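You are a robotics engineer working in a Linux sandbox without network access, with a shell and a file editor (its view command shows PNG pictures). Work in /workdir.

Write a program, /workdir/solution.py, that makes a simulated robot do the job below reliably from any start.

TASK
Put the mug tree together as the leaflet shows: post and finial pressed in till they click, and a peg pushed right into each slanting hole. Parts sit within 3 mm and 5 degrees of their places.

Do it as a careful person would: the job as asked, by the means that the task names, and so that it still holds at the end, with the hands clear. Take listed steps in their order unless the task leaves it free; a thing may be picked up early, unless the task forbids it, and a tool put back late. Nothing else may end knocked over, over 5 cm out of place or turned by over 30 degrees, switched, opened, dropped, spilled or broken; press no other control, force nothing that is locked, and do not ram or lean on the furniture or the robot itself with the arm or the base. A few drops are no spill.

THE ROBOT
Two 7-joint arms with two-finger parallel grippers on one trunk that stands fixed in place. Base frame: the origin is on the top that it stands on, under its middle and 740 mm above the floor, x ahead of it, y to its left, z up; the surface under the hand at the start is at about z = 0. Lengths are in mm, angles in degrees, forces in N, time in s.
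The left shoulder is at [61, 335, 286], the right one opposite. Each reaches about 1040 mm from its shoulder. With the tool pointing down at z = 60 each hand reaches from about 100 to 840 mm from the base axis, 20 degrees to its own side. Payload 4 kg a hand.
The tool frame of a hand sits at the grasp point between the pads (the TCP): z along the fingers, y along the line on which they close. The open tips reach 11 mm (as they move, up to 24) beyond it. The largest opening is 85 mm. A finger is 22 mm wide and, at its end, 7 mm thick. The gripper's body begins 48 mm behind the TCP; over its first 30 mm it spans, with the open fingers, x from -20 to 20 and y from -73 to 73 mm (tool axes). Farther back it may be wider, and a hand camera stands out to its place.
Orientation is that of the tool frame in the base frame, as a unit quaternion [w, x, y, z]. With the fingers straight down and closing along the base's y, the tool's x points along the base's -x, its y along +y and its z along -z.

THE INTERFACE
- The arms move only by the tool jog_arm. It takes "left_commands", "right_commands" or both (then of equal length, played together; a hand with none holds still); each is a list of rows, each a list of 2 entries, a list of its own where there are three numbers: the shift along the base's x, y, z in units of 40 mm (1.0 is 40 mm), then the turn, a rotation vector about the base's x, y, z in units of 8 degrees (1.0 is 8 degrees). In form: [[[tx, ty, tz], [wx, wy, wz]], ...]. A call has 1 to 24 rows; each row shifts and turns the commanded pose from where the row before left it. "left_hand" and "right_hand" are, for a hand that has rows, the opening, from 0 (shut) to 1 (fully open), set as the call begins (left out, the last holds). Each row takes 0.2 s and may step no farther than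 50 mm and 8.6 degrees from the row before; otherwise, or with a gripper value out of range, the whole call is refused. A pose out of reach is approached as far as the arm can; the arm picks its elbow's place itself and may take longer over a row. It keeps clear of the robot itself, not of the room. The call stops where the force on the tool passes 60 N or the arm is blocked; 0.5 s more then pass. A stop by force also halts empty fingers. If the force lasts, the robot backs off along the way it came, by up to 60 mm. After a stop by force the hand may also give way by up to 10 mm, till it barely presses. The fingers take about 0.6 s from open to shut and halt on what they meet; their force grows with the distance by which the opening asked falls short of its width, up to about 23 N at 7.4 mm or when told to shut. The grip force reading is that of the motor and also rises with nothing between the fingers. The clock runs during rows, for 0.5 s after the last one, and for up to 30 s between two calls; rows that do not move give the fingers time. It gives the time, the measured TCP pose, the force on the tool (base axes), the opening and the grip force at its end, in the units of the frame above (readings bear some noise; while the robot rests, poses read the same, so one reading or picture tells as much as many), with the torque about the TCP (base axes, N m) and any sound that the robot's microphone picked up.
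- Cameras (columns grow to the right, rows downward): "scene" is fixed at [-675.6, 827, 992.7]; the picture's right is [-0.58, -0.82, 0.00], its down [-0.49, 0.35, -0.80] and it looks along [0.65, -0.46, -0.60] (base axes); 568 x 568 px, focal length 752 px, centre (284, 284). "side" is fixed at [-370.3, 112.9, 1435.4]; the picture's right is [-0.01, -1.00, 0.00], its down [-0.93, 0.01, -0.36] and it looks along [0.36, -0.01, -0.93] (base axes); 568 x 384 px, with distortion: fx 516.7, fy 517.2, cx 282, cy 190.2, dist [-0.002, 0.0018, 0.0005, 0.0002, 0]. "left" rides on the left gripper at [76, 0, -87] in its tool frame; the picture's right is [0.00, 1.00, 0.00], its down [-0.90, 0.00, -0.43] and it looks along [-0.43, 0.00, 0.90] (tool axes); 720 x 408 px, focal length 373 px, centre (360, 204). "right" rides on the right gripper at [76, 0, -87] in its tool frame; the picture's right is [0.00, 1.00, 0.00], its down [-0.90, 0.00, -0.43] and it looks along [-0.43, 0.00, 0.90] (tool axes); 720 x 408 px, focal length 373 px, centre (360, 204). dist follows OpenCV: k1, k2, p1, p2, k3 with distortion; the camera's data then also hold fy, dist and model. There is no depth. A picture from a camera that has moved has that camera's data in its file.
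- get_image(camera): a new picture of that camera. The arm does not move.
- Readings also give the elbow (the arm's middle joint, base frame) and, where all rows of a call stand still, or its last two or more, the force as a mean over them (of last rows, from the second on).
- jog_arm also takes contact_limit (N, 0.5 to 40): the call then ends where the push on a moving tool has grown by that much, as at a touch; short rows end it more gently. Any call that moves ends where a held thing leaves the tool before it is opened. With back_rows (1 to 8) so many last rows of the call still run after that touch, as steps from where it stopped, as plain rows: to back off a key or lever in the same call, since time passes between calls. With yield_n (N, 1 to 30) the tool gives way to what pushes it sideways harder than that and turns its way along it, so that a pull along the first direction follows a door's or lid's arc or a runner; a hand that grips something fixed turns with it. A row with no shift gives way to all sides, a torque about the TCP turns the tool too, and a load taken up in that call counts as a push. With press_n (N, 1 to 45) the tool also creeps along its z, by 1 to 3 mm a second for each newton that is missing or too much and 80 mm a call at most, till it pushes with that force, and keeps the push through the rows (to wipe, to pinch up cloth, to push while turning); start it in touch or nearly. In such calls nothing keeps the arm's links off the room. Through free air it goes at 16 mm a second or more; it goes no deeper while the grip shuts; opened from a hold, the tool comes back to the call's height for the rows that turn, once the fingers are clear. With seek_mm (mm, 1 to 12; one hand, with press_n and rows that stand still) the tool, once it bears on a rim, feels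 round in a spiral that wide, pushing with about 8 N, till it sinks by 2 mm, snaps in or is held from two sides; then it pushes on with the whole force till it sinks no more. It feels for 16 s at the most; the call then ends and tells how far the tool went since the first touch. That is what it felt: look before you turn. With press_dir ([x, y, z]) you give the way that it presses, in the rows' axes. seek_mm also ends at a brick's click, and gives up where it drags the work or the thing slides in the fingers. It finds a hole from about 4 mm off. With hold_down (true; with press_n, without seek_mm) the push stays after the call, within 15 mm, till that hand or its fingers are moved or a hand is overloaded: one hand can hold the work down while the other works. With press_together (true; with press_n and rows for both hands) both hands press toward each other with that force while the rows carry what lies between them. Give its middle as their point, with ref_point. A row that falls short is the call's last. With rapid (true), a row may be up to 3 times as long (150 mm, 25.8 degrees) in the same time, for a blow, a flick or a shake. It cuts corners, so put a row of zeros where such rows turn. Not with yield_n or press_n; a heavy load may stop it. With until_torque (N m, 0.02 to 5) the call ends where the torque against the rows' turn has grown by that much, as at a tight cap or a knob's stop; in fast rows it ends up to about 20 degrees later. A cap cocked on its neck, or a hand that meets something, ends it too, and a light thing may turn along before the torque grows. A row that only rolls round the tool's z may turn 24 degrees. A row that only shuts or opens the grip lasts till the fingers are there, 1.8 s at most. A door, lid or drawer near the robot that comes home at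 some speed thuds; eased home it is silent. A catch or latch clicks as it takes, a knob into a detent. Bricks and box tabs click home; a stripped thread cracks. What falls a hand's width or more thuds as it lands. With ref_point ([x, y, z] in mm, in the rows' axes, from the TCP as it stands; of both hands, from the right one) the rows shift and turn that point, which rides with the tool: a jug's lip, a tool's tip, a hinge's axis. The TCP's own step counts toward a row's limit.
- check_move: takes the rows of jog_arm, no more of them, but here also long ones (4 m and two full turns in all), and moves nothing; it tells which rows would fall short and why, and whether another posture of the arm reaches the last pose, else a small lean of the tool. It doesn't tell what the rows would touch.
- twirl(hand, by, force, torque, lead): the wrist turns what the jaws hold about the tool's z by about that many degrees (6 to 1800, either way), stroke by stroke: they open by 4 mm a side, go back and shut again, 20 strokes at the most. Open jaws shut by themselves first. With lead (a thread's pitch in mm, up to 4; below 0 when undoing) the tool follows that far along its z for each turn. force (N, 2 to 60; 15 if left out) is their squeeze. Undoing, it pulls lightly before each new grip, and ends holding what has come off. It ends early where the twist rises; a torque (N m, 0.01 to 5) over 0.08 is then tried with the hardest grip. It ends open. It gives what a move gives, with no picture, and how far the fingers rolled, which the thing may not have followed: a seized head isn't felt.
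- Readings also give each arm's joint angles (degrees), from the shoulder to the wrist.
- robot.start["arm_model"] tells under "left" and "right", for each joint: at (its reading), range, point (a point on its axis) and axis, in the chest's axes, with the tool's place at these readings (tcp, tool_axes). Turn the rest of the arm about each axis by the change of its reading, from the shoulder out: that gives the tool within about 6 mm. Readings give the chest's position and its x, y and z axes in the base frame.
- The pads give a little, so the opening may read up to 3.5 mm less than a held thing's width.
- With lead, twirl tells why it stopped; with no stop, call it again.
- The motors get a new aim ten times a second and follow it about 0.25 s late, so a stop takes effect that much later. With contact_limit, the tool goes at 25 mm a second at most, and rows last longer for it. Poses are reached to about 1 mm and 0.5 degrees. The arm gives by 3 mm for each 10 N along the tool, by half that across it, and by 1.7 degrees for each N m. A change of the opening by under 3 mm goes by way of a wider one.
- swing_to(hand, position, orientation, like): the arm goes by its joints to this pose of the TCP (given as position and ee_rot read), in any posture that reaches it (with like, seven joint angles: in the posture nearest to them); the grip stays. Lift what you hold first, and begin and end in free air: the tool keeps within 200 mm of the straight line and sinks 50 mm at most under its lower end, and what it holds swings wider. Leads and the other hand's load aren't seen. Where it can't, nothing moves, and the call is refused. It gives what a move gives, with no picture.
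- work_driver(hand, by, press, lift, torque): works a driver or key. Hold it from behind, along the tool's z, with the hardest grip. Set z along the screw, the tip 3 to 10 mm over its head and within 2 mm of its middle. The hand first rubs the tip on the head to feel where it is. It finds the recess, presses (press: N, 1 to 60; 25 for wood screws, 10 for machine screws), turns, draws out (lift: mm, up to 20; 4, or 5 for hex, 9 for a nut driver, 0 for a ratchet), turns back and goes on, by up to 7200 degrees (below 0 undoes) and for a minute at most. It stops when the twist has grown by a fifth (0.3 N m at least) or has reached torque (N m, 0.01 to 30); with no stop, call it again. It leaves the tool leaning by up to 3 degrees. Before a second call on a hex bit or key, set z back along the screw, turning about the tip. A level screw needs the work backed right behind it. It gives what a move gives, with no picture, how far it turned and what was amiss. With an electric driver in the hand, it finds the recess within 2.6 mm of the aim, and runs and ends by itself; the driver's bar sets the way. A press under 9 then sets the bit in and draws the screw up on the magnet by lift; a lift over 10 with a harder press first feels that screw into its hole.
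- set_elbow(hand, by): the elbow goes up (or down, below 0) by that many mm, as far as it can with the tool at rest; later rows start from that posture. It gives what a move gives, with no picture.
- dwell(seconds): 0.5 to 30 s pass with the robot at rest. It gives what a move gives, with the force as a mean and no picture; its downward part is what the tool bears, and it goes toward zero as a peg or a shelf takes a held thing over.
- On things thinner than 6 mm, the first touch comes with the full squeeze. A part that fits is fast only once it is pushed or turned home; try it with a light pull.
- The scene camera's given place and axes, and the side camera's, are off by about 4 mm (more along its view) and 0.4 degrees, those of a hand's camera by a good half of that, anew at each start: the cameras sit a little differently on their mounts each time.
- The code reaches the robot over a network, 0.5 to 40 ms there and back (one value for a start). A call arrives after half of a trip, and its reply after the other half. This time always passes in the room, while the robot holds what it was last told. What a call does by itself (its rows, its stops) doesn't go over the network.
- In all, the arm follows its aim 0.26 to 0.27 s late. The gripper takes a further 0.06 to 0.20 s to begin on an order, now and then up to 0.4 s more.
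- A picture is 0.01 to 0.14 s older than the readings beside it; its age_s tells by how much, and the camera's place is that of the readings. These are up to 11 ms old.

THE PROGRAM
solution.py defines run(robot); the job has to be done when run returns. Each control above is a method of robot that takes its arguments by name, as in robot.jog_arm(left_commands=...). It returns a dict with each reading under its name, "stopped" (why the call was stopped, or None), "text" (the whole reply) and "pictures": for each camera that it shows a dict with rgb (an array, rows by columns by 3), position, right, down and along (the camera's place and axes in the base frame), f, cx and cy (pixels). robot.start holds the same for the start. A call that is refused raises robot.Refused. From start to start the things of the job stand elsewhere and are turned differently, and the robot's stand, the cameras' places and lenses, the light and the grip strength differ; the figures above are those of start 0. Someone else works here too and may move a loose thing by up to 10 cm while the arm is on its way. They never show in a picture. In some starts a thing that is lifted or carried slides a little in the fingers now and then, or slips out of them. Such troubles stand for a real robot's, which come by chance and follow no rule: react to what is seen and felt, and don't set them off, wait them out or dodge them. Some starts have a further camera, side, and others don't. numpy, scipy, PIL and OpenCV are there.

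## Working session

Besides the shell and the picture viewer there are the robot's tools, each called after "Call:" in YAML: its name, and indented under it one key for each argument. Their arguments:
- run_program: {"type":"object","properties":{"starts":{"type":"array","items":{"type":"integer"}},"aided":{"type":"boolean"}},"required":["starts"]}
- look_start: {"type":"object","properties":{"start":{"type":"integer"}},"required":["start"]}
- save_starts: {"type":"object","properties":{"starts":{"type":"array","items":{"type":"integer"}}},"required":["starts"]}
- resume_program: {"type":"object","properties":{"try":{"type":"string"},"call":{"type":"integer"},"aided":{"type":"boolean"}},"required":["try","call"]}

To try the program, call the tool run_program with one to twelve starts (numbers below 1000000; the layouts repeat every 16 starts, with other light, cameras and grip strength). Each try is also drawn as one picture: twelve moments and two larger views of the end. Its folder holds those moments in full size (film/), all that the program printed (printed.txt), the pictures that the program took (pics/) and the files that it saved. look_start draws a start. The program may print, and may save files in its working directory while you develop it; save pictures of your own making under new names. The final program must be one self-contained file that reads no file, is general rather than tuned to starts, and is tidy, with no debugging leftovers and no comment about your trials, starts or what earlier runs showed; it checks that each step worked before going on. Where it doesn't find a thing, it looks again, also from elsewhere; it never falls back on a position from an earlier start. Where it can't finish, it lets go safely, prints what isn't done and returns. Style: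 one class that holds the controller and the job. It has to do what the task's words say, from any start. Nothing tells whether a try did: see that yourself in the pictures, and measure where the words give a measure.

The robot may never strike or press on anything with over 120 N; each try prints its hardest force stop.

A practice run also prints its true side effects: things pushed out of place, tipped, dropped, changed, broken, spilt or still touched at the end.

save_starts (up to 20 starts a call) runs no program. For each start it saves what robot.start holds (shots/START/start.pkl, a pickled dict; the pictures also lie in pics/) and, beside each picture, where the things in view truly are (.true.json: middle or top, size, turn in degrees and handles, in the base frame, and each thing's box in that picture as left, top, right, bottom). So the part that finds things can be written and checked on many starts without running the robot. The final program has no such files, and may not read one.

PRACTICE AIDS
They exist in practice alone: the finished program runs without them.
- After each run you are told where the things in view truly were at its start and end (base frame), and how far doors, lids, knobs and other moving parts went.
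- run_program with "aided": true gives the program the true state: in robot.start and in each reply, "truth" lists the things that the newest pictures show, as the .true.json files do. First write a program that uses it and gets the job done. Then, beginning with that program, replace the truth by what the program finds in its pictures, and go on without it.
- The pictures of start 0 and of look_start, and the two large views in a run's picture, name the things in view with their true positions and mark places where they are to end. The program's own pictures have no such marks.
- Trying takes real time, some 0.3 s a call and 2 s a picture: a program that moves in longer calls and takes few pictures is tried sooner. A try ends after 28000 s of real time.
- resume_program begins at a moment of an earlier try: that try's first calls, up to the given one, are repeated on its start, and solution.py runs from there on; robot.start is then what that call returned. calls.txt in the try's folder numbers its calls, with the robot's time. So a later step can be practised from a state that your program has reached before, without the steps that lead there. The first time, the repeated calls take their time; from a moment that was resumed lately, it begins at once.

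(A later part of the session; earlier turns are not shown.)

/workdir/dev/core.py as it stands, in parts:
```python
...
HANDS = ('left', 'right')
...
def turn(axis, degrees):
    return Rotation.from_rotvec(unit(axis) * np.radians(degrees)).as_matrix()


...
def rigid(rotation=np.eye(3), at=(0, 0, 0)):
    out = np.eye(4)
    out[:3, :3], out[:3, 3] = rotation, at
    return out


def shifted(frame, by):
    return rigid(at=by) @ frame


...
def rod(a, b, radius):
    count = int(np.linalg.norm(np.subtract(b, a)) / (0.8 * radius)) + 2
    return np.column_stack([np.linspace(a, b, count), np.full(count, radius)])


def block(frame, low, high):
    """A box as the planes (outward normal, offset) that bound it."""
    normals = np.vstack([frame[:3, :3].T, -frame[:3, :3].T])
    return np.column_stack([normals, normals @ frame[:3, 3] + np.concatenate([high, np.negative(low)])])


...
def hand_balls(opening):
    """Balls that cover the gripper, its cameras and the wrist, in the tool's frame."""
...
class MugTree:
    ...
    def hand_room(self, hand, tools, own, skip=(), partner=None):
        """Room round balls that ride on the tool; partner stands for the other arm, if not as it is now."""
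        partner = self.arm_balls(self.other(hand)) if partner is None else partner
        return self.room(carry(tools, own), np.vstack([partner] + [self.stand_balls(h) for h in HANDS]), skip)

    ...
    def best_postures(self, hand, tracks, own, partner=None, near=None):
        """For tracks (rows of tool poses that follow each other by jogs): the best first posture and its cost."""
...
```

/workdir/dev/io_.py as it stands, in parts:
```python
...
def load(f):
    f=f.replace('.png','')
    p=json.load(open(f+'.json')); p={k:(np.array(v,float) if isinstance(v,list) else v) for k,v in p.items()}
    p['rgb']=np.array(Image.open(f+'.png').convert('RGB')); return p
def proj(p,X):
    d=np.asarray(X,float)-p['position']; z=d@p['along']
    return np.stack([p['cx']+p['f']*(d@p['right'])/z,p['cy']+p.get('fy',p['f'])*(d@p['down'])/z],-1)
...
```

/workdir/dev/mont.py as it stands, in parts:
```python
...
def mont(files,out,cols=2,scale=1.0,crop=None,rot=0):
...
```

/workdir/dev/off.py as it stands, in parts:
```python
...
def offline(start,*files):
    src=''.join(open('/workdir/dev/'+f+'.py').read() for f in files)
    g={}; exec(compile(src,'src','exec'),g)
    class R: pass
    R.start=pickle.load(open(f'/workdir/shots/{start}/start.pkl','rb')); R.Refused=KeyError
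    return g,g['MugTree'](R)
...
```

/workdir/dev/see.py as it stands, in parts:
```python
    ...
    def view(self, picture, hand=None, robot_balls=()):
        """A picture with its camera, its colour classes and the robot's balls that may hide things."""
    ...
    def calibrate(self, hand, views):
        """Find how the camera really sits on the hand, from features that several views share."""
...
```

```bash
cd /workdir && cat dev/see.py dev/dbg.py dev/io_.py dev/off.py dev/mont.py fake_run.py
```

```text
    # ---------------------------------------------------------------- pictures

    def view(self, picture, hand=None, robot_balls=()):
        """A picture with its camera, its colour classes and the robot's balls that may hide things."""
        rgb, focal = picture['rgb'], np.array([picture['f'], picture.get('fy', picture['f'])])
        centre = np.array([picture['cx'], picture['cy']]) - 0.5
        if picture.get('dist') is not None:
            matrix = np.array([[focal[0], 0, centre[0]], [0, focal[1], centre[1]], [0, 0, 1]])
            rgb = cv2.undistort(rgb, matrix, np.asarray(picture['dist'], float))
        axes = np.column_stack([picture['right'], picture['down'], picture['along']])
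        return dict(rgb=rgb.astype(np.float32), focal=focal, centre=centre, hand=hand, robot=np.reshape(robot_balls, (-1, 4)),
                    given=rigid(Rotation.from_matrix(axes).as_matrix(), picture['position']))

    def camera(self, view):
        return view['given'] @ self.mount[view['hand']] if view['hand'] else view['given']

    def project(self, view, points):
        local = carry(np.linalg.inv(self.camera(view)), points)
        return view['centre'] + view['focal'] * local[..., :2] / np.maximum(local[..., 2:], 1)

    @staticmethod
    def sample(image, pixels, border=0):
        flat = np.asarray(pixels, np.float32).reshape(-1, 2)
        padded = np.resize(flat, (len(flat) // 1000 + 1, 1000, 2))
        values = cv2.remap(image, padded, None, cv2.INTER_LINEAR, borderValue=(border,) * 3)
        return values.reshape((-1,) + image.shape[2:])[:len(flat)].reshape(pixels.shape[:-1] + image.shape[2:])

    def calibrate(self, hand, views):
        """Find how the camera really sits on the hand, from features that several views share."""
        sift, found = cv2.SIFT_create(1500, contrastThreshold=0.015, enable_precise_upscale=True), []
        for view in views:
            keys, marks = sift.detectAndCompute(cv2.cvtColor(view['rgb'].astype(np.uint8), cv2.COLOR_RGB2GRAY),
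                                                view.get('clear'))
            rays = (np.array([key.pt for key in keys]).reshape(-1, 2) - view['centre']) / view['focal']
            found.append((np.column_stack([rays, np.ones(len(rays))]), marks))
        pairs = []
        for a, b in itertools.combinations(range(len(views)), 2):
            matches = cv2.BFMatcher().knnMatch(found[a][1], found[b][1], k=2)
            good = np.array([(m.queryIdx, m.trainIdx) for m, n in matches if m.distance < 0.75 * n.distance])
            if len(good) > 10:
                pairs.append((a, b, found[a][0][good[:, 0]], found[b][0][good[:, 1]]))

        def mount(p):
            return rigid(Rotation.from_rotvec(p[3:], degrees=True).as_matrix(), p[:3])

        def misses(p):
            out = []
            for a, b, first, second in pairs:
                between = np.linalg.inv(views[b]['given'] @ mount(p)) @ views[a]['given'] @ mount(p)
                essential = np.cross(between[:3, 3], between[:3, :3].T).T
                ahead, back = first @ essential.T, second @ essential
                out.append((ahead * second).sum(1) / np.linalg.norm(np.hstack([ahead[:, :2], back[:, :2]]), axis=1))
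            return np.concatenate(out) * views[0]['focal'][0]

        p = np.zeros(6)
        for limit in (12.0, 2.0, 0.8):
            inside = np.abs(misses(p)) < limit
            p = least_squares(lambda p: np.append(misses(p)[inside], p / (4, 4, 4, 0.5, 0.5, 0.5)), p,
                              loss='cauchy', f_scale=limit / 2.5).x
        self.mount[hand] = mount(p)
        self.dbg = (p, inside.sum(), len(inside), np.std(misses(p)[inside]), [(a,b,len(f),round(float(np.median(m)),2)) for (a,b,f,_),m in zip(pairs,np.split(misses(p),np.cumsum([len(x[2]) for x in pairs])))])
        return inside.sum()

# ---- development helpers
import time, pickle
np.set_printoptions(precision=2, suppress=True, linewidth=200)
LOG=open('log.txt','w')
def log(*a): print(*a,file=LOG,flush=True)
def extra(r): return [l for l in r['text'].split('\n') if not l.startswith(('left_','right_','chest','time_s')) and 'joints allow' not in l]
def tr(r,n='m'): return [(t['name'][-4:],t['centre'],t['yaw'],t['tilt']) for t in r.get('truth',[]) if t['name'].startswith(('mug','maple')) and n in t['name']]
class Dev(MugTree):
    ncall=0
    def call(s,c,**a):
        t=s.now.get('time_s',0); r=super().call(c,**a); s.ncall+=1
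        h=a.get('hand') or ('left' if 'left_commands' in a else 'right')
        d=''
        if c=='swing_to': d=f"dq {s.joints(h)-a['like']}"
        log(s.ncall,c,h,{k:(np.round(v,2).tolist() if not isinstance(v,(str,bool)) else v) for k,v in a.items() if k not in('hand','position','orientation','like') and 'commands' not in k},f"t={r['time_s']}",r[h+'_position'],'F',r[h+'_force'],'o',r[h+'_opening'],'q',np.round(s.joints(h)).astype(int).tolist(),d,extra(r) or '')
        return r
    def pic(s,c):
        s.ncall+=1; log(s.ncall,'pic',c); return s.robot.get_image(camera=c)['pictures'][c]
    def true_world(s):
        s.solids['wall']=np.array([[0,1.,0,-545 if s.now['right_position'][1]>-400 else -1045]]); s.solids['front']=np.array([[-1.,0,0,-600]])
        for k,t in enumerate(s.robot.start['truth']):
            c=np.array(t['centre'])
            if t['name']=='leaflet':
                F=rigid(turn(Z,t['yaw']+90),c*[1,1,0]); F=F@rigid(at=(-96.5,0,0))
                s.solids[f'leaf{k}']=np.vstack([block(F,(0,-210,0),(193,210,265)),block(F@rigid(turn(Y,27)),(0,-210,0),(193,210,265))[3]])
            if t['name']=='maple peg': s.balls[f'peg{k}']=rod(c*[1,1,0],c*[1,1,0]+[0,0,81],8)
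            if t['name']=='mug tree post' and t['tilt']<20: s.balls['post']=rod(c-[0,0,100],c+[0,0,105],21)
import json, numpy as np, cv2
from PIL import Image
def load(f):
    f=f.replace('.png','')
    p=json.load(open(f+'.json')); p={k:(np.array(v,float) if isinstance(v,list) else v) for k,v in p.items()}
    p['rgb']=np.array(Image.open(f+'.png').convert('RGB')); return p
def proj(p,X):
    d=np.asarray(X,float)-p['position']; z=d@p['along']
    return np.stack([p['cx']+p['f']*(d@p['right'])/z,p['cy']+p.get('fy',p['f'])*(d@p['down'])/z],-1)
def ray(p,uv):
    uv=np.asarray(uv,float); d=p['along']+((uv[...,0:1]-p['cx'])/p['f'])*p['right']+((uv[...,1:2]-p['cy'])/p.get('fy',p['f']))*p['down']
    return d/np.linalg.norm(d,axis=-1,keepdims=True)
def onz(p,uv,z):
    d=ray(p,uv); return p['position']+d*((z-p['position'][2])/d[...,2:3])
def rect(p,O,U,V,ur,vr,k=4):
    u=np.arange(ur[0],ur[1],1/k); v=np.arange(vr[0],vr[1],1/k)
    X=np.asarray(O,float)+u[None,:,None]*np.asarray(U)+v[:,None,None]*np.asarray(V)
    uv=proj(p,X).astype(np.float32)-0.5
    return cv2.remap(p['rgb'],uv[...,0],uv[...,1],cv2.INTER_CUBIC)
import sys,glob,pickle,time,os,subprocess
sys.path.insert(0,'/workdir/dev'); sys.path.insert(0,'/workdir')
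from io_ import load
from mont import mont
import numpy as np, cv2
np.set_printoptions(precision=2, suppress=True, linewidth=200)
def offline(start,*files):
    src=''.join(open('/workdir/dev/'+f+'.py').read() for f in files)
    g={}; exec(compile(src,'src','exec'),g)
    class R: pass
    R.start=pickle.load(open(f'/workdir/shots/{start}/start.pkl','rb')); R.Refused=KeyError
    return g,g['MugTree'](R)
from scipy.spatial.transform import Rotation
class Fake:
    """kinematic stand-in"""
    class Refused(Exception): pass
    def __init__(s,start):
        import json
        s.start=pickle.load(open(f'/workdir/shots/{start}/start.pkl','rb')); s.now=dict(s.start); s.m=None
        seen={}
        for f in glob.glob(f'/workdir/shots/{start}/pics/*.true.json'):
            for t in json.load(open(f))['things']: seen[t['name'],tuple(t['centre'])]=t
        s.start['truth']=list(seen.values()); s.nswing=0
    def put(s,h,q):
        T=s.m.forward(s.m.arms[h],np.array([q]))[0][0]; x,y,z,w=Rotation.from_matrix(T[:3,:3]).as_quat()
        s.now=dict(s.now); s.now.update({h+'_position':T[:3,3].round(1).tolist(),h+'_ee_rot':[w,x,y,z],h+'_joint angles':list(q),'text':'','stopped':None}); s.now['time_s']+=1; return s.now
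    def swing_to(s,hand,position,orientation,like): s.nswing+=1; return s.put(hand,like)
    def dwell(s,seconds): return s.now
    def get_image(s,camera): return s.start
    def jog_arm(s,**k):
        for h in('left','right'):
            if h+'_commands' in k:
                q=np.array(s.now[h+'_joint angles'],float)[None]; T=s.m.forward(s.m.arms[h],q)[0][0]
                for t,w in k[h+'_commands']:
                    T[:3,3]+=np.array(t)*40; T[:3,:3]=Rotation.from_rotvec(np.array(w)*8,degrees=True).as_matrix()@T[:3,:3]
                    q,_=s.m.converge(h,q,T,4)
                s.put(h,q[0])
                if h+'_hand' in k: s.now[h+'_opening']=85*k[h+'_hand']
        return s.now
import sys
from PIL import Image, ImageDraw
def mont(files,out,cols=2,scale=1.0,crop=None,rot=0):
    ims=[]
    for f in files:
        im=Image.open(f).convert('RGB') if isinstance(f,str) else Image.fromarray(f)
        if crop: im=im.crop(crop)
        if rot: im=im.rotate(rot,expand=True)
        if scale!=1: im=im.resize((int(im.width*scale),int(im.height*scale)),Image.LANCZOS)
        if isinstance(f,str): ImageDraw.Draw(im).text((3,3),f.split('/')[-1],fill=(255,255,0))
        ims.append(im)
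    w=max(i.width for i in ims);h=max(i.height for i in ims)
    M=Image.new('RGB',(w*cols,h*((len(ims)+cols-1)//cols)))
    for k,i in enumerate(ims): M.paste(i,(w*(k%cols),h*(k//cols)))
    M.save(out)
if __name__=='__main__':
    import argparse
    a=argparse.ArgumentParser(); a.add_argument('f',nargs='+'); a.add_argument('-o',default='v/m.png'); a.add_argument('-c',type=int,default=2); a.add_argument('-s',type=float,default=1); a.add_argument('--crop'); a.add_argument('-r',type=int,default=0)
    a=a.parse_args(); mont(a.f,a.o,a.c,a.s,tuple(map(int,a.crop.split(','))) if a.crop else None,a.r)
import sys; sys.path.insert(0,'dev')
from off import *
import solution as S
for st in map(int,sys.argv[1:]):
    R=Fake(st); old=S.Dev.__init__
    def init(s,r,old=old): r.m=s; old(s,r)
    S.Dev.__init__=init; t=time.time(); S.run(R); S.Dev.__init__=old; print(st,'swings',R.nswing,time.time()-t)
```

```bash
cd /workdir && cat dev/e1.py dev/e2.py && ls runs/007_start0/pics && cat runs/007_start0/calls.txt | cut -c1-150 | head -60 && python3 dev/mont.py runs/007_start0/pics/*left.png runs/007_start0/pics/*right.png -c 3 -s 0.8
```

```text
def run(robot):
    s=Dev(robot); s.true_world()
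    D=lambda p: pose(p,-Z,-X)
    for p in ([232,-100,330],[232,-262,330],[232,-262,198]): s.jog('right',D(p),1)
    s.grip('right',0)
    for p in ([232,-262,250],[175,17,250],[175,17,225]): s.jog('right',D(p),1)
    s.rows('right',[0,0,-28],step=6); s.grip('right',85); s.jog('right',D([175,17,330]))
    s.balls['post']=rod([175,17,20],[175,17,230],21)
    s.reach_any('right',[D([300,-250,400])])
    for h,azs in (('left',(20,50,80,110,140)),('right',(-10,-40,-70,-130))):
        for az in azs:
            for z,el,d in ((150,35,230),):
                c=[(az+a,el+e,d+dd,up) for a in (0,-8,8) for e in (0,10,20,30) for dd in(0,-50) for up in (Z,-Z)]
                t=time.time()
                k=s.reach_any(h,[s.viewpoint(h,np.array([175,17,z]),bearing(a,e),dd,up) for a,e,dd,up in c],np.array([abs(a-az)/20+abs(e-el)/10 for a,e,_,_ in c]),15)
                log('view',h,az,None if k is None else c[k],time.time()-t)
                if k is not None: s.call('dwell',seconds=0.5); s.pic(h)
        s.reach_any(h,[D([300,300 if h=='left' else -250,400])])
    log(tr(s.now))
def run(robot):
    s=Dev(robot); shots=[]
    def shot(c,p=None):
        if p is None:
            if c in HANDS: s.call('dwell',seconds=0.5)
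            p=s.pic(c)
        shots.append((c,p,{k:v for k,v in s.now.items() if k not in('pictures','arm_model')}))
    for c,p in robot.start['pictures'].items(): shot(c,p)
    foot=np.array([t for t in robot.start['truth'] if 'foot' in t['name']][0]['centre'])
    for h in HANDS: s.jog(h,shifted(s.tool(h),(0,0,max(10,400-s.tool(h)[2,3]))),10,45)
    b=np.vstack([s.arm_balls(h) for h in HANDS])
    s.solids['side wall']=np.array([[0,1.,0,min(-530,(b[:,1]-b[:,3]).min()-30)]]); s.solids['front wall']=np.array([[-1.,0,0,-600]])
    def overhead(h):
        y=300 if h=='left' else -300
        c=[pose([x,y,520],bearing(180,-e),-X) for x in (280,240) for e in (80,85,90)]+[pose([x,y,520],bearing(0,-e),X) for x in (200,240) for e in (75,85)]
        k=s.reach_any(h,c); log('overhead',h,k)
    for h in HANDS: overhead(h)
    for h in HANDS: shot(h)
    shot('scene')
    if 'side' in robot.start['pictures']: shot('side')
    s.solids['side wall']=np.array([[0,1.,0,-545 if foot[1]>-300 else -1045]])
    for h in HANDS:
        if foot[1]<-300 and h=='left':
            s.reach_any('right',[pose([350,-700,450],-Z,bearing(a)) for a in range(0,360,45)])
        home=s.joints(h); done=[s.tool(h)]
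        for i in range(5):
            c=[s.viewpoint(h,np.array([foot[0]+30,np.clip(foot[1],*(s.arms[h]['points'][0,1]+np.array([-500,500]))),0]),bearing(s.random.uniform(0,360),s.random.uniform(55,85)),s.random.uniform(440,500),bearing(s.random.uniform(0,360))) for _ in range(200)]
            c=[t for t in c if (carry(t,hand_balls(85))@[0,0,1,-1]).min()>290]
            pen=np.array([-min(50,min(np.linalg.norm(gap(t,d)[1]) for d in done))/40-min(30,min(np.degrees(np.arccos(t[:3,2]@d[:3,2])) for d in done))/40 for t in c])
            t=time.time(); k=s.reach_any(h,c,pen); log('view',h,k,time.time()-t)
            if k is not None: done.append(c[k]); shot(h)
        s.swing(h,home)
    pickle.dump(shots,open('shots.pkl','wb'))
000_left.json
000_left.png
000_right.json
000_right.png
000_scene.json
000_scene.png
000_side.json
000_side.png
029_left.json
029_left.png
032_left.json
032_left.png
036_left.json
036_left.png
041_left.json
041_left.png
046_left.json
046_left.png
055_right.json
055_right.png
059_right.json
059_right.png
063_right.json
063_right.png
068_right.json
068_right.png
1 2.1 s jog_arm
2 2.8 s jog_arm
3 3.5 s jog_arm
4 5.4 s jog_arm
5 6.2 s jog_arm
6 7.7 s jog_arm
7 8.8 s jog_arm
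8 9.9 s jog_arm
9 12.6 s jog_arm
10 13.4 s jog_arm
11 14.1 s jog_arm
12 14.8 s jog_arm
13 15.6 s jog_arm
14 17.1 s jog_arm
15 18.9 s jog_arm
16 20.4 s jog_arm
17 21.1 s jog_arm
18 25.4 s swing_to
19 29.2 s swing_to
20 32.4 s swing_to
21 36.4 s swing_to
22 37.5 s dwell
23 37.5 s get_image
24 39.1 s swing_to
25 40.1 s dwell
26 40.1 s get_image
27 41.9 s swing_to
28 42.9 s dwell
29 42.9 s get_image
30 46.3 s swing_to
31 48.2 s swing_to
32 49.2 s dwell
33 49.2 s get_image
34 53.1 s swing_to
35 56.8 s swing_to
36 57.9 s dwell
37 57.9 s get_image
38 63.1 s swing_to
39 67.3 s swing_to
40 71.6 s swing_to
41 75.9 s swing_to
42 76.9 s dwell
43 76.9 s get_image
44 79.3 s swing_to
45 80.6 s swing_to
46 81.6 s dwell
47 81.6 s get_image
48 83.5 s swing_to
49 84.5 s dwell
50 84.5 s get_image
51 90.6 s swing_to
52 93.7 s swing_to
53 94.7 s dwell
54 94.7 s get_image
55 99.8 s swing_to
56 104.7 s swing_to
57 109.6 s swing_to
```

View /workdir/v/m.png

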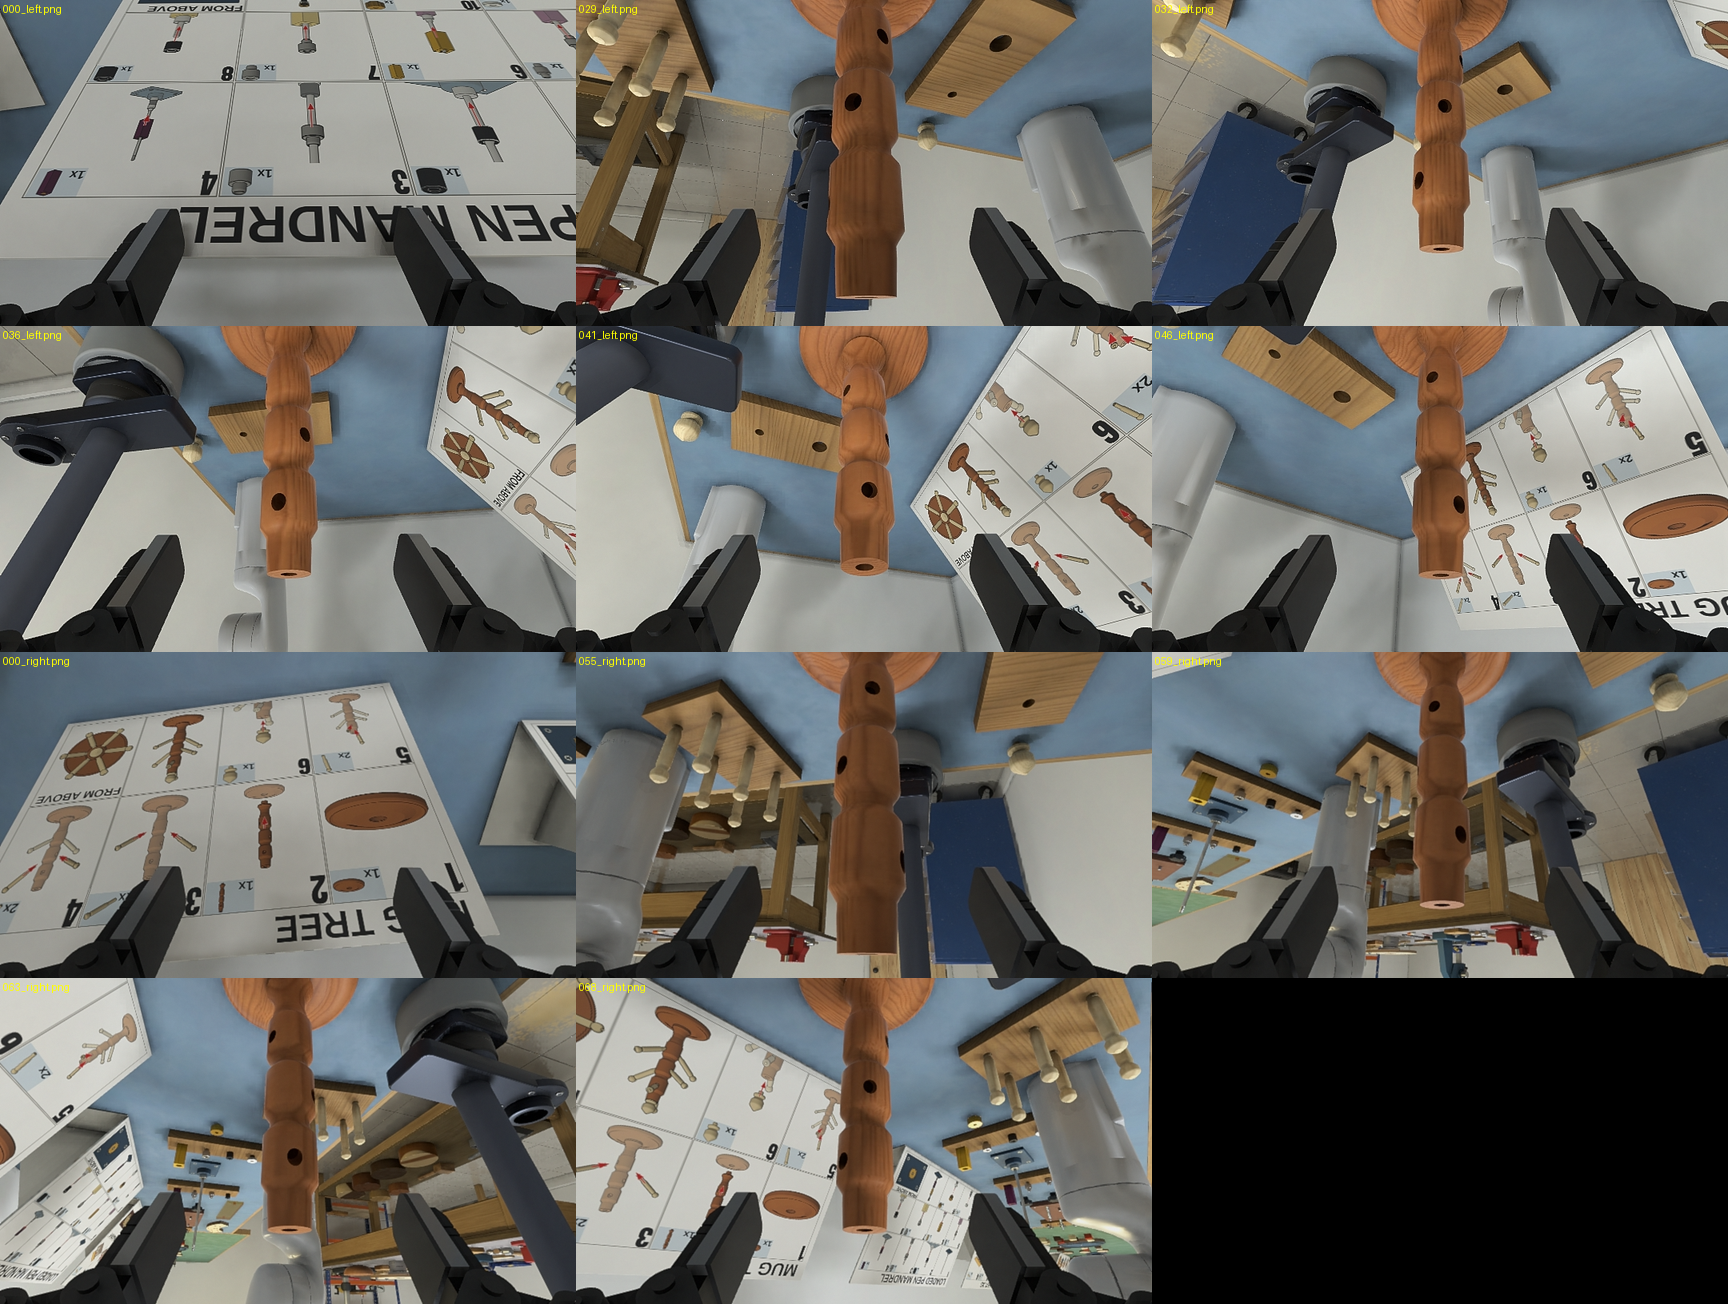

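```bash
cd /workdir && cat > t7.py <<'EOF'
import sys; sys.path.insert(0,'dev')
from off import *
for st in (17,18,19,21,22,25,30,47):
    g,s=offline(st%16,'core','see')
    shots=pickle.load(open(f'runs/009_start{st}/shots.pkl','rb'))
    for h in ('left','right'):
        V=[s.view(p,h) for c,p,r in shots if c==h]
        for name,vs in (('all',V[1:]),('a',V[1:5]),('b',V[4:]),('st',V[:2])):
            t=time.time()
            try: s.calibrate(h,vs); print(st,h,name,len(vs),s.dbg[0],s.dbg[1:3],round(s.dbg[3],2),round(time.time()-t,1))
            except Exception as e: print(st,h,name,e)
EOF
python3 t7.py; python3 - <<'EOF'
import pickle
sh=pickle.load(open('/workdir/runs/009_start21/shots.pkl','rb'))
for t in sh[-1][2]['truth']: print(t)
EOF
```

```text
17 left all 6 [ 1.03  0.07  0.36  0.11 -0.01 -0.34] (np.int64(663), 1204) 0.28 1.6
17 left a 4 [ 0.28 -0.05  0.26  0.13  0.04 -0.24] (np.int64(176), 359) 0.29 0.7
17 left b 3 [ 1.31  0.1   0.12  0.1  -0.03 -0.28] (np.int64(195), 310) 0.26 0.4
17 left st 2 [2.55 0.12 0.04 0.04 0.04 0.01] (np.int64(13), 38) 0.31 0.3
17 right all 6 [-0.02 -0.32  1.67  0.09 -0.    0.25] (np.int64(430), 885) 0.33 1.3
17 right a 4 [ 0.21 -2.2  -0.45 -0.19 -0.05  0.53] (np.int64(145), 321) 0.34 0.8
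17 right b 3 [-0.26 -0.97  0.21  0.02  0.05  0.03] (np.int64(80), 167) 0.36 0.6
17 right st 2 [ 0.71 -2.53 -0.17 -0.16  0.07  0.04] (np.int64(11), 43) 0.17 0.4
18 left all 6 [-0.56 -0.01 -0.01 -0.02 -0.05 -0.22] (np.int64(842), 2000) 0.28 2.8
18 left a 4 [ 0.44  0.38 -3.41  0.01 -0.23 -0.26] (np.int64(254), 784) 0.32 1.3
18 left b 3 [-0.38 -0.9  -0.03 -0.11 -0.09  0.02] (np.int64(210), 427) 0.27 0.9
18 left st 2 [-3.52  0.18  0.06 -0.01  0.21  0.02] (np.int64(32), 129) 0.28 0.5
18 right all 6 [ 0.49  0.55  2.72 -0.    0.33  0.02] (np.int64(606), 1425) 0.29 1.8
18 right a 4 [ 0.44  0.6   2.8  -0.01  0.34  0.08] (np.int64(141), 469) 0.31 0.9
18 right b 3 [0.55 0.82 0.61 0.   0.32 0.07] (np.int64(212), 365) 0.28 0.7
18 right st 2 [-0.01 -8.39 -0.06 -1.15  0.12  0.04] (np.int64(13), 76) 0.3 0.4
19 left all 6 [-1.25  0.36  7.45  0.08 -0.08 -0.07] (np.int64(389), 865) 0.29 1.5
19 left a 4 [-1.52  0.29  7.44  0.08 -0.06 -0.07] (np.int64(219), 411) 0.31 0.9
19 left b 3 [-1.1   1.08  0.12  0.05 -0.09 -0.01] (np.int64(54), 156) 0.27 0.6
19 left st 2 [0. 0. 0. 0. 0. 0.] (np.int64(0), 28) nan 0.3
19 right all 6 [ 1.78  0.86 -1.33 -0.01  0.26  0.18] (np.int64(993), 2093) 0.29 2.1
19 right a 4 [1.66 0.6  2.56 0.05 0.27 0.1 ] (np.int64(341), 772) 0.28 1.1
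19 right b 3 [ 1.93  1.14 -0.21  0.05  0.25  0.13] (np.int64(194), 404) 0.27 0.8
19 right st 2 [-8.71 -0.59 -0.16 -0.19  0.02  0.03] (np.int64(8), 78) 0.44 0.5
21 left all 6 [ 0.54 -1.11 -1.42 -0.03 -0.18 -0.14] (np.int64(930), 1758) 0.28 1.7
21 left a 4 [ 0.9  -1.08 -1.7  -0.02 -0.19 -0.  ] (np.int64(291), 586) 0.28 0.9
21 left b 3 [ 0.4  -1.07 -0.15  0.   -0.17 -0.02] (np.int64(218), 398) 0.26 0.6
21 left st 2 [-0.07 -1.29 -0.21  0.03 -0.15 -0.02] (np.int64(20), 55) 0.26 0.3
21 right all 6 [ 1.73 -0.52 -3.41 -0.02  0.18 -0.12] (np.int64(1165), 2555) 0.3 2.5
21 right a 4 [ 1.81 -0.07 -5.03 -0.02  0.17 -0.12] (np.int64(474), 1024) 0.29 1.2
21 right b 3 [ 1.65 -1.18 -0.44 -0.03  0.19 -0.02] (np.int64(217), 532) 0.27 0.8
21 right st 2 [ 4.   -4.46 -0.11 -0.43  0.07  0.03] (np.int64(7), 111) 0.4 0.3
22 left all 6 [-0.28  0.71  1.31 -0.02  0.1  -0.24] (np.int64(758), 1726) 0.29 1.6
22 left a 4 [ 0.43  0.48  3.15 -0.08  0.06 -0.4 ] (np.int64(226), 603) 0.32 0.9
22 left b 3 [-1.1   0.61  0.22 -0.09  0.1   0.04] (np.int64(190), 397) 0.28 0.6
22 left st 2 [ 0.77  1.15  0.21 -0.05 -0.05 -0.02] (np.int64(59), 117) 0.27 0.3
22 right all 6 [ 1.38  1.08 -5.13 -0.08 -0.02  0.27] (np.int64(761), 1886) 0.28 1.8
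22 right a 4 [ 1.1   0.81 -5.82 -0.12  0.02  0.34] (np.int64(181), 589) 0.28 0.9
22 right b 3 [ 1.18  0.6  -5.7  -0.13  0.07 -0.17] (np.int64(268), 541) 0.3 0.7
22 right st 2 [ 6.1   2.04  0.19  0.21 -0.79 -0.04] (np.int64(19), 115) 0.25 0.4
25 left all 6 [ 0.36  0.68 -2.16 -0.03  0.22 -0.21] (np.int64(601), 1102) 0.31 1.5
25 left a 4 [ 0.14  0.93 -1.46  0.01  0.24 -0.21] (np.int64(195), 354) 0.33 0.8
25 left b 3 [ 0.01  0.29  0.25 -0.03  0.23 -0.19] (np.int64(195), 308) 0.29 0.6
25 left st 2 [ 0.05  1.87  0.2   0.28  0.1  -0.  ] (np.int64(7), 62) 0.34 0.4
25 right all 6 [ 0.8   0.16  0.61 -0.07  0.09  0.13] (np.int64(1427), 2512) 0.29 2.3
25 right a 4 [ 1.13  0.42  0.51 -0.02  0.05  0.07] (np.int64(473), 929) 0.31 1.4
25 right b 3 [ 5.18  0.78  0.14 -0.11  0.13  0.01] (np.int64(337), 551) 0.28 0.8
25 right st 2 [-0.    0.08  0.03 -0.01  0.   -0.  ] (np.int64(1), 43) 0.0 0.3
30 left all 6 [-2.   -0.33 -3.    0.02 -0.11  0.04] (np.int64(548), 1278) 0.33 1.7
30 left a 4 [-2.33 -0.59 -0.88  0.02 -0.04  0.1 ] (np.int64(197), 489) 0.32 0.8
30 left b 3 [ 0.37 -1.64 -0.07 -0.13 -0.36 -0.03] (np.int64(107), 284) 0.31 0.6
30 left st 2 [-0.07 -4.21 -0.12 -0.04 -0.31 -0.01] (np.int64(3), 42) 0.01 0.3
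30 right all 6 [-0.1   0.29  0.93  0.28 -0.11 -0.07] (np.int64(659), 1810) 0.3 1.8
30 right a 4 [-0.64  0.14 -0.15  0.24 -0.01  0.03] (np.int64(164), 572) 0.28 1.1
30 right b 3 [-0.76 -0.54 -0.33  0.19 -0.05  0.03] (np.int64(237), 525) 0.28 0.7
30 right st 2 [ 0.18  0.51  0.14  0.1  -0.13 -0.05] (np.int64(7), 124) 0.4 0.4
47 left all 6 [-2.81 -2.99 -0.9   0.23 -0.04 -0.26] (np.int64(604), 1694) 0.3 2.4
47 left a 4 [-1.14 -3.05 -0.06  0.24 -0.25 -0.26] (np.int64(233), 679) 0.27 1.1
47 left b 3 [-2.88 -2.68 -0.11  0.27 -0.07  0.07] (np.int64(119), 353) 0.27 0.6
47 left st 2 [-0.   -0.01 -0.    0.41 -0.02 -0.01] (np.int64(1), 46) 0.0 0.4
47 right all 6 [ 0.08  0.29  1.99  0.19  0.12 -0.07] (np.int64(509), 1452) 0.32 2.3
47 right a 4 [ 0.11  0.08  0.63  0.14  0.13 -0.21] (np.int64(104), 459) 0.32 1.4
47 right b 3 [0.09 0.25 0.1  0.15 0.11 0.1 ] (np.int64(255), 442) 0.31 0.9
47 right st 2 [-0.06 -0.21 -0.07 -0.04  0.01 -0.01] (np.int64(4), 81) 0.28 0.5
{'name': 'mug tree foot', 'centre': [245.0, 37.0, 11.0], 'size': [132.0, 132.0, 22.0], 'yaw': 96.0, 'tilt': 0, 'foot_top_z': [0.0, 22.0]}
{'name': 'maple peg', 'centre': [-3.0, 163.0, 45.0], 'size': [16.0, 16.0, 89.0], 'yaw': -81.0, 'tilt': 0, 'foot_top_z': [0.0, 89.0]}
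{'name': 'maple peg', 'centre': [5.0, 109.0, 45.0], 'size': [16.0, 16.0, 89.0], 'yaw': -81.0, 'tilt': 0, 'foot_top_z': [0.0, 89.0]}
{'name': 'maple peg', 'centre': [51.0, 171.0, 45.0], 'size': [16.0, 16.0, 89.0], 'yaw': -81.0, 'tilt': 0, 'foot_top_z': [0.0, 89.0]}
{'name': 'maple peg', 'centre': [59.0, 118.0, 45.0], 'size': [16.0, 16.0, 89.0], 'yaw': -81.0, 'tilt': 0, 'foot_top_z': [0.0, 89.0]}
{'name': 'maple peg', 'centre': [106.0, 179.0, 45.0], 'size': [16.0, 16.0, 89.0], 'yaw': -81.0, 'tilt': 0, 'foot_top_z': [0.0, 89.0]}
{'name': 'maple peg', 'centre': [114.0, 126.0, 45.0], 'size': [16.0, 16.0, 89.0], 'yaw': -81.0, 'tilt': 0, 'foot_top_z': [0.0, 89.0]}
{'name': 'mug tree post', 'centre': [159.0, 18.0, 20.0], 'size': [44.0, 44.0, 240.0], 'yaw': 0.0, 'tilt': 91, 'foot_top_z': [-12.0, 53.0]}
{'name': 'maple finial', 'centre': [194.0, -157.0, 32.0], 'size': [28.0, 28.0, 47.0], 'yaw': -80.0, 'tilt': 0, 'foot_top_z': [8.0, 55.0]}
{'name': 'post board', 'centre': [238.0, -149.0, 9.0], 'size': [90.0, 160.0, 18.0], 'yaw': -80.0, 'tilt': 0, 'foot_top_z': [0.0, 18.0]}
{'name': 'leaflet', 'centre': [457.0, 58.0, 133.0], 'size': [420.0, 193.0, 265.0], 'yaw': -93.0, 'tilt': 0, 'foot_top_z': [0.0, 265.0]}
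numpy/_core/_methods.py:222: RuntimeWarning: Degrees of freedom <= 0 for slice
  ret = _var(a, axis=axis, dtype=dtype, out=out, ddof=ddof,
numpy/_core/_methods.py:180: RuntimeWarning: invalid value encountered in divide
  arrmean = um.true_divide(arrmean, div, out=arrmean,
numpy/_core/_methods.py:214: RuntimeWarning: invalid value encountered in scalar divide
  ret = ret.dtype.type(ret / rcount)
```

```bash
cd /workdir && cat > t8.py <<'EOF'
import sys; sys.path.insert(0,'dev')
from off import *
from io_ import *
fs=sorted(f for f in glob.glob('runs/007_start0/pics/*.png') if '000_' not in f)
ims=[]
for f in fs:
    p=load(f)
    az=np.degrees(np.arctan2(p['position'][1]-16.5,p['position'][0]-175))
    A=np.radians(az+np.arange(-70,70,0.6)); Zs=np.arange(235,60,-0.2)
    X=np.stack(np.broadcast_arrays(175+19*np.cos(A)[None],16.5+19*np.sin(A)[None],Zs[:,None]),-1)
    uv=proj(p,X).astype(np.float32)-0.5
    im=cv2.remap(p['rgb'],uv[...,0],uv[...,1],cv2.INTER_CUBIC)
    r=im[...,0].astype(float); bg=cv2.GaussianBlur(cv2.morphologyEx(r,cv2.MORPH_CLOSE,np.ones((91,1))),(0,0),3)
    m=(r<0.55*bg).astype(np.uint8); n,l,st,c=cv2.connectedComponentsWithStats(m)
    for k in range(1,n):
        if 700<st[k,4]<4000 and st[k,2]<70: print(f[-13:],'view az %.0f el %.0f'%(az,np.degrees(np.arctan2(p['position'][2]-150,np.hypot(*(p['position'][:2]-[175,16.5]))))),'hole az %.1f z %.1f w %.1f h %.1f'%(az-70+0.6*c[k,0],235-0.2*c[k,1],st[k,2]*0.2,st[k,3]*0.2))
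    ims.append(im)
mont(ims,'v/m.png',9,0.8)
EOF
python3 t8.py
```

```text
/029_left.png view az 21 el 35 hole az 81.5 z 176.1 w 7.8 h 12.6
/029_left.png view az 21 el 35 hole az 42.2 z 149.1 w 10.4 h 12.2
/029_left.png view az 21 el 35 hole az -17.5 z 94.6 w 9.8 h 12.0
/032_left.png view az 50 el 35 hole az 102.8 z 204.0 w 11.0 h 12.0
/032_left.png view az 50 el 35 hole az 41.7 z 149.4 w 10.0 h 12.0
/032_left.png view az 50 el 35 hole az -12.3 z 95.3 w 5.8 h 11.0
/036_left.png view az 80 el 35 hole az 100.8 z 203.8 w 10.4 h 12.0
/036_left.png view az 80 el 35 hole az 41.0 z 149.0 w 10.2 h 12.0
/041_left.png view az 110 el 45 hole az 100.0 z 203.4 w 10.2 h 12.0
/041_left.png view az 110 el 45 hole az 45.9 z 147.9 w 4.8 h 11.4
/041_left.png view az 110 el 45 hole az 164.2 z 92.1 w 10.6 h 11.6
/046_left.png view az 140 el 35 hole az 96.8 z 203.3 w 10.8 h 12.2
/046_left.png view az 140 el 35 hole az 160.9 z 93.6 w 10.0 h 12.0
055_right.png view az -9 el 35 hole az -73.3 z 208.0 w 4.8 h 11.0
055_right.png view az -9 el 35 hole az -70.2 z 180.1 w 8.0 h 13.6
055_right.png view az -9 el 35 hole az 37.8 z 154.3 w 9.0 h 11.2
055_right.png view az -9 el 35 hole az -21.8 z 99.9 w 9.6 h 11.6
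059_right.png view az -40 el 35 hole az -80.6 z 208.0 w 9.8 h 11.4
059_right.png view az -40 el 35 hole az -23.5 z 100.6 w 9.0 h 11.4
063_right.png view az -70 el 35 hole az -81.8 z 207.5 w 9.6 h 11.4
063_right.png view az -70 el 35 hole az -27.6 z 101.2 w 7.6 h 11.0
068_right.png view az -130 el 35 hole az -87.2 z 208.0 w 8.2 h 11.0
068_right.png view az -130 el 35 hole az -144.8 z 153.1 w 9.8 h 11.6
```

View /workdir/v/m.png

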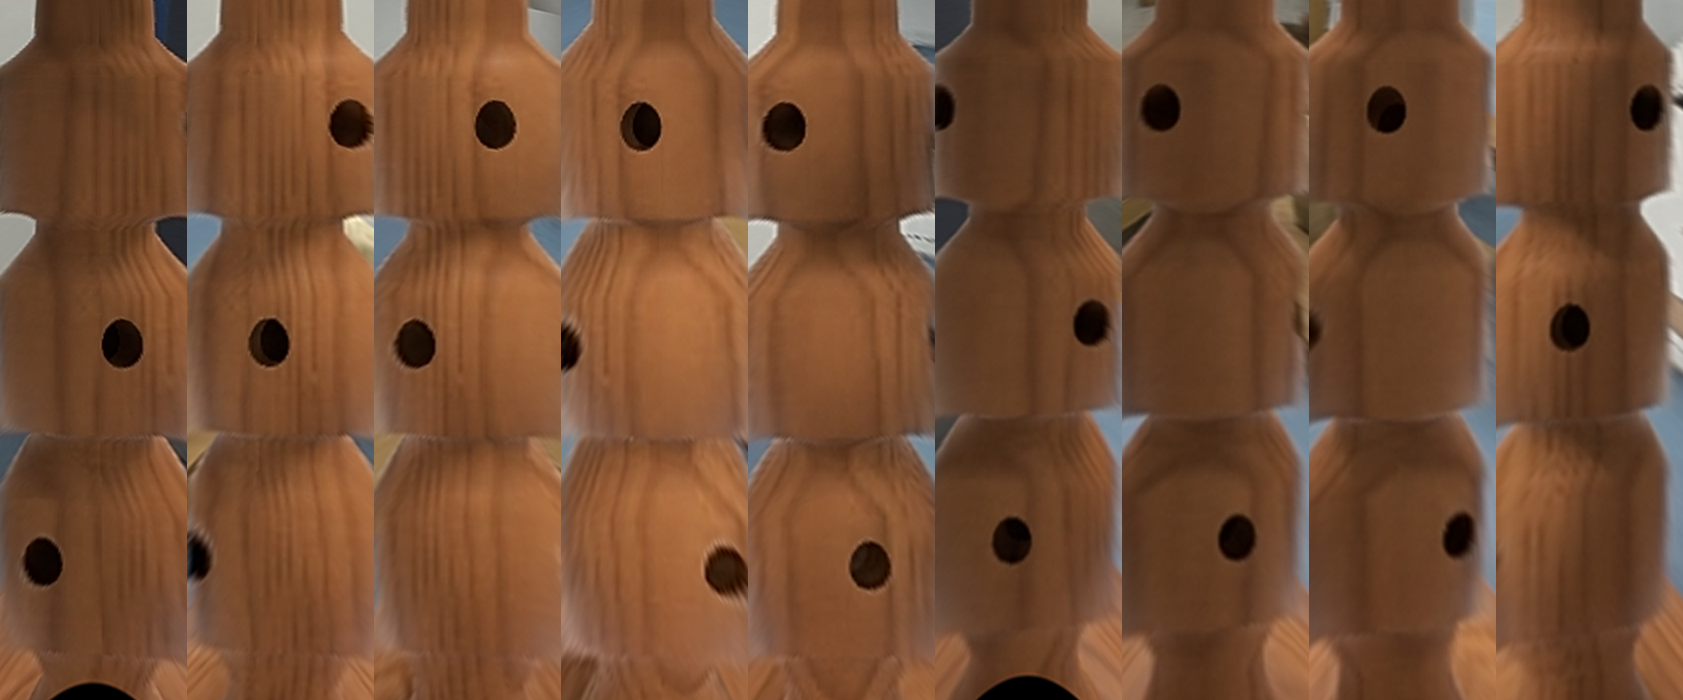

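```bash
cd /workdir && cat > dev/feas.py <<'EOF'
import sys; sys.path.insert(0,'dev')
from off import *
import json
def world(st,g,s):
    globals().update({k:v for k,v in g.items() if not k.startswith('__')})
    seen={}
    for f in glob.glob(f'/workdir/shots/{st}/pics/*.true.json'):
        for t in json.load(open(f))['things']: seen[t['name'],tuple(t['centre'])]=t
    T=list(seen.values())
    s.solids['wall']=np.array([[0,1.,0,-545 if st!=15 else -1045]]); s.solids['front']=np.array([[-1.,0,0,-600]])
    for k,t in enumerate(T):
        c=np.array(t['centre'])
        if t['name']=='leaflet':
            F=rigid(turn(Z,t['yaw']+90),c*[1,1,0]); F=F@rigid(at=(-96.5,0,0))
            s.solids[f'leaf{k}']=np.vstack([block(F,(0,-210,0),(193,210,265)),block(F@rigid(turn(Y,27)),(0,-210,0),(193,210,265))[3]])
        if t['name']=='maple peg': s.balls[f'peg{k}']=rod(c*[1,1,0]+[0,0,20],c*[1,1,0]+[0,0,81],8)
    return T
EOF
cat > t9.py <<'EOF'
import sys; sys.path.insert(0,'dev')
import feas; from off import *
for st in range(16):
    g,s=offline(st,'core'); globals().update({k:v for k,v in g.items() if not k.startswith('__')}); T=feas.world(st,g,s)
    foot=np.array([t for t in T if 'foot' in t['name']][0]['centre'])*[1,1,0]
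    s.balls['tree']=rod(foot+[0,0,20],foot+[0,0,230],20)
    far=np.array([[0,0,5000,1.]])
    print('layout',st,'foot',foot[:2],'leaf',[(t['centre'][:2],t['yaw']) for t in T if t['name']=='leaflet'][:1])
    for h in HANDS:
        line=[]
        for n in [n for n in s.balls if n.startswith('peg')]:
            F=rigid(at=s.balls[n][0,:3]*[1,1,0]); ok=[]
            for b in (-45,-30,-15,0,15,30,45):
                at=np.array([F@rigid(turn(Z,p)@turn(X,180)@turn(Y,-b),(0,0,76)) for p in range(0,360,15)])
                tr=np.stack([at@rigid(at=(0,0,-50)),at,shifted(at,(0,0,70))],1); own=hand_balls(32)
                cl=s.hand_room(h,tr,own,(n,),far).min(1)>5
                c=s.best_postures(h,tr[cl],own,far)[1] if cl.any() else np.array([np.inf])
                ok.append(min(9,np.isfinite(c).sum()))
            line.append(''.join(str(o) if o else '.' for o in ok))
        print('  ',h[0],' '.join(line))
EOF
time python3 t9.py
```

```text
layout 0 foot [175.  17.] leaf [([447.0, 570.0], -90.0)]
   l 64...46 666.554 2....42 66...44 3....53 692.266
   r 68.2986 6999994 2....92 7999995 4....93 5999995
layout 1 foot [238.  18.] leaf [([446.0, -40.0], -84.0)]
   l 575.464 146.641 673.353 359.763 483.383 469.943
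   r 5999994 1999991 8999996 3999993 6999995 3999992
layout 2 foot [172.  40.] leaf [([491.0, 38.0], -79.0)]
   l 4....63 29...71 294.492 398.893 599.995 699.996
   r 21...81 3989992 1999991 3999993 2999992 5999995
layout 3 foot [202.  56.] leaf [([447.0, 570.0], -90.0)]
   l 39...81 189.581 299.992 .99.99. 6999996 4999994
   r 299999. 3999993 2999992 3999993 3999993 4999994
layout 4 foot [189.   7.] leaf [([470.0, 116.0], -83.0)]
   l 49...92 497.752 597.795 499.793 499.994 6999996
   r 4989992 4999994 6999996 6999995 2999992 4999994
layout 5 foot [245.  37.] leaf [([457.0, 58.0], -93.0)]
   l 675.465 146.641 663.343 359.743 483.353 459.943
   r 6999995 2999991 8999996 3999993 6999995 3999992
layout 6 foot [162.  46.] leaf [([447.0, 570.0], -90.0)]
   l 38...81 374.361 296.692 299.992 699.996 6999996
   r 192299. 5999993 1999991 4999994 3999993 6999995
layout 7 foot [223.  22.] leaf [([447.0, 570.0], -90.0)]
   l 56...74 49...7. 496.694 599.994 699.996 4999994
   r 49..993 6999992 3999993 7999996 2999992 4999994
layout 8 foot [161.  31.] leaf [([438.0, 23.0], -91.0)]
   l 36...42 368.343 49...64 589.585 596.695 599.895
   r 2934991 3999992 4999994 4999994 3999992 4999994
layout 9 foot [128.  35.] leaf [([391.0, 107.0], -90.0)]
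   l 44...43 667.625 3....33 445.234 57...45 566.254
   r 58.2983 7999985 33..273 6999996 49.2994 6999994
layout 10 foot [254.  19.] leaf [([447.0, 570.0], -90.0)]
   l 47...71 686.663 69...96 799.996 898.897 799.997
   r 59.1992 7999995 6999996 9999998 5999993 7999996
layout 11 foot [144.  45.] leaf [([472.0, 75.0], -84.0)]
   l 2....42 442.213 1....21 451..44 59...65 586.475
   r 2....82 4999993 2....72 5999995 2964992 5999995
layout 12 foot [206.  32.] leaf [([495.0, 57.0], -94.0)]
   l 29...82 299.781 399.992 499.994 5999996 6999996
   r 2999992 4999993 5999994 5999995 4999993 5999995
layout 13 foot [171.  25.] leaf [([473.0, 60.0], -100.0)]
   l 38...83 39...92 798.897 599.995 4999994 6999996
   r 3979993 4999993 4999994 4999994 1999991 4999994
layout 14 foot [158.  12.] leaf [([442.0, 64.0], -94.0)]
   l 3....53 39...71 39...93 597.795 499.993 699.996
   r 1....91 4999992 3999993 7999997 2999992 5999995
layout 15 foot [ 205. -441.] leaf [([447.0, 70.0], -90.0)]
   l 4924994 2....72 6999996 4999994 7999997 4999994
   r 47...74 2....63 696.696 493.394 899.998 699.996
real	2m35.685s
user	2m27.908s
sys	0m1.432s
```

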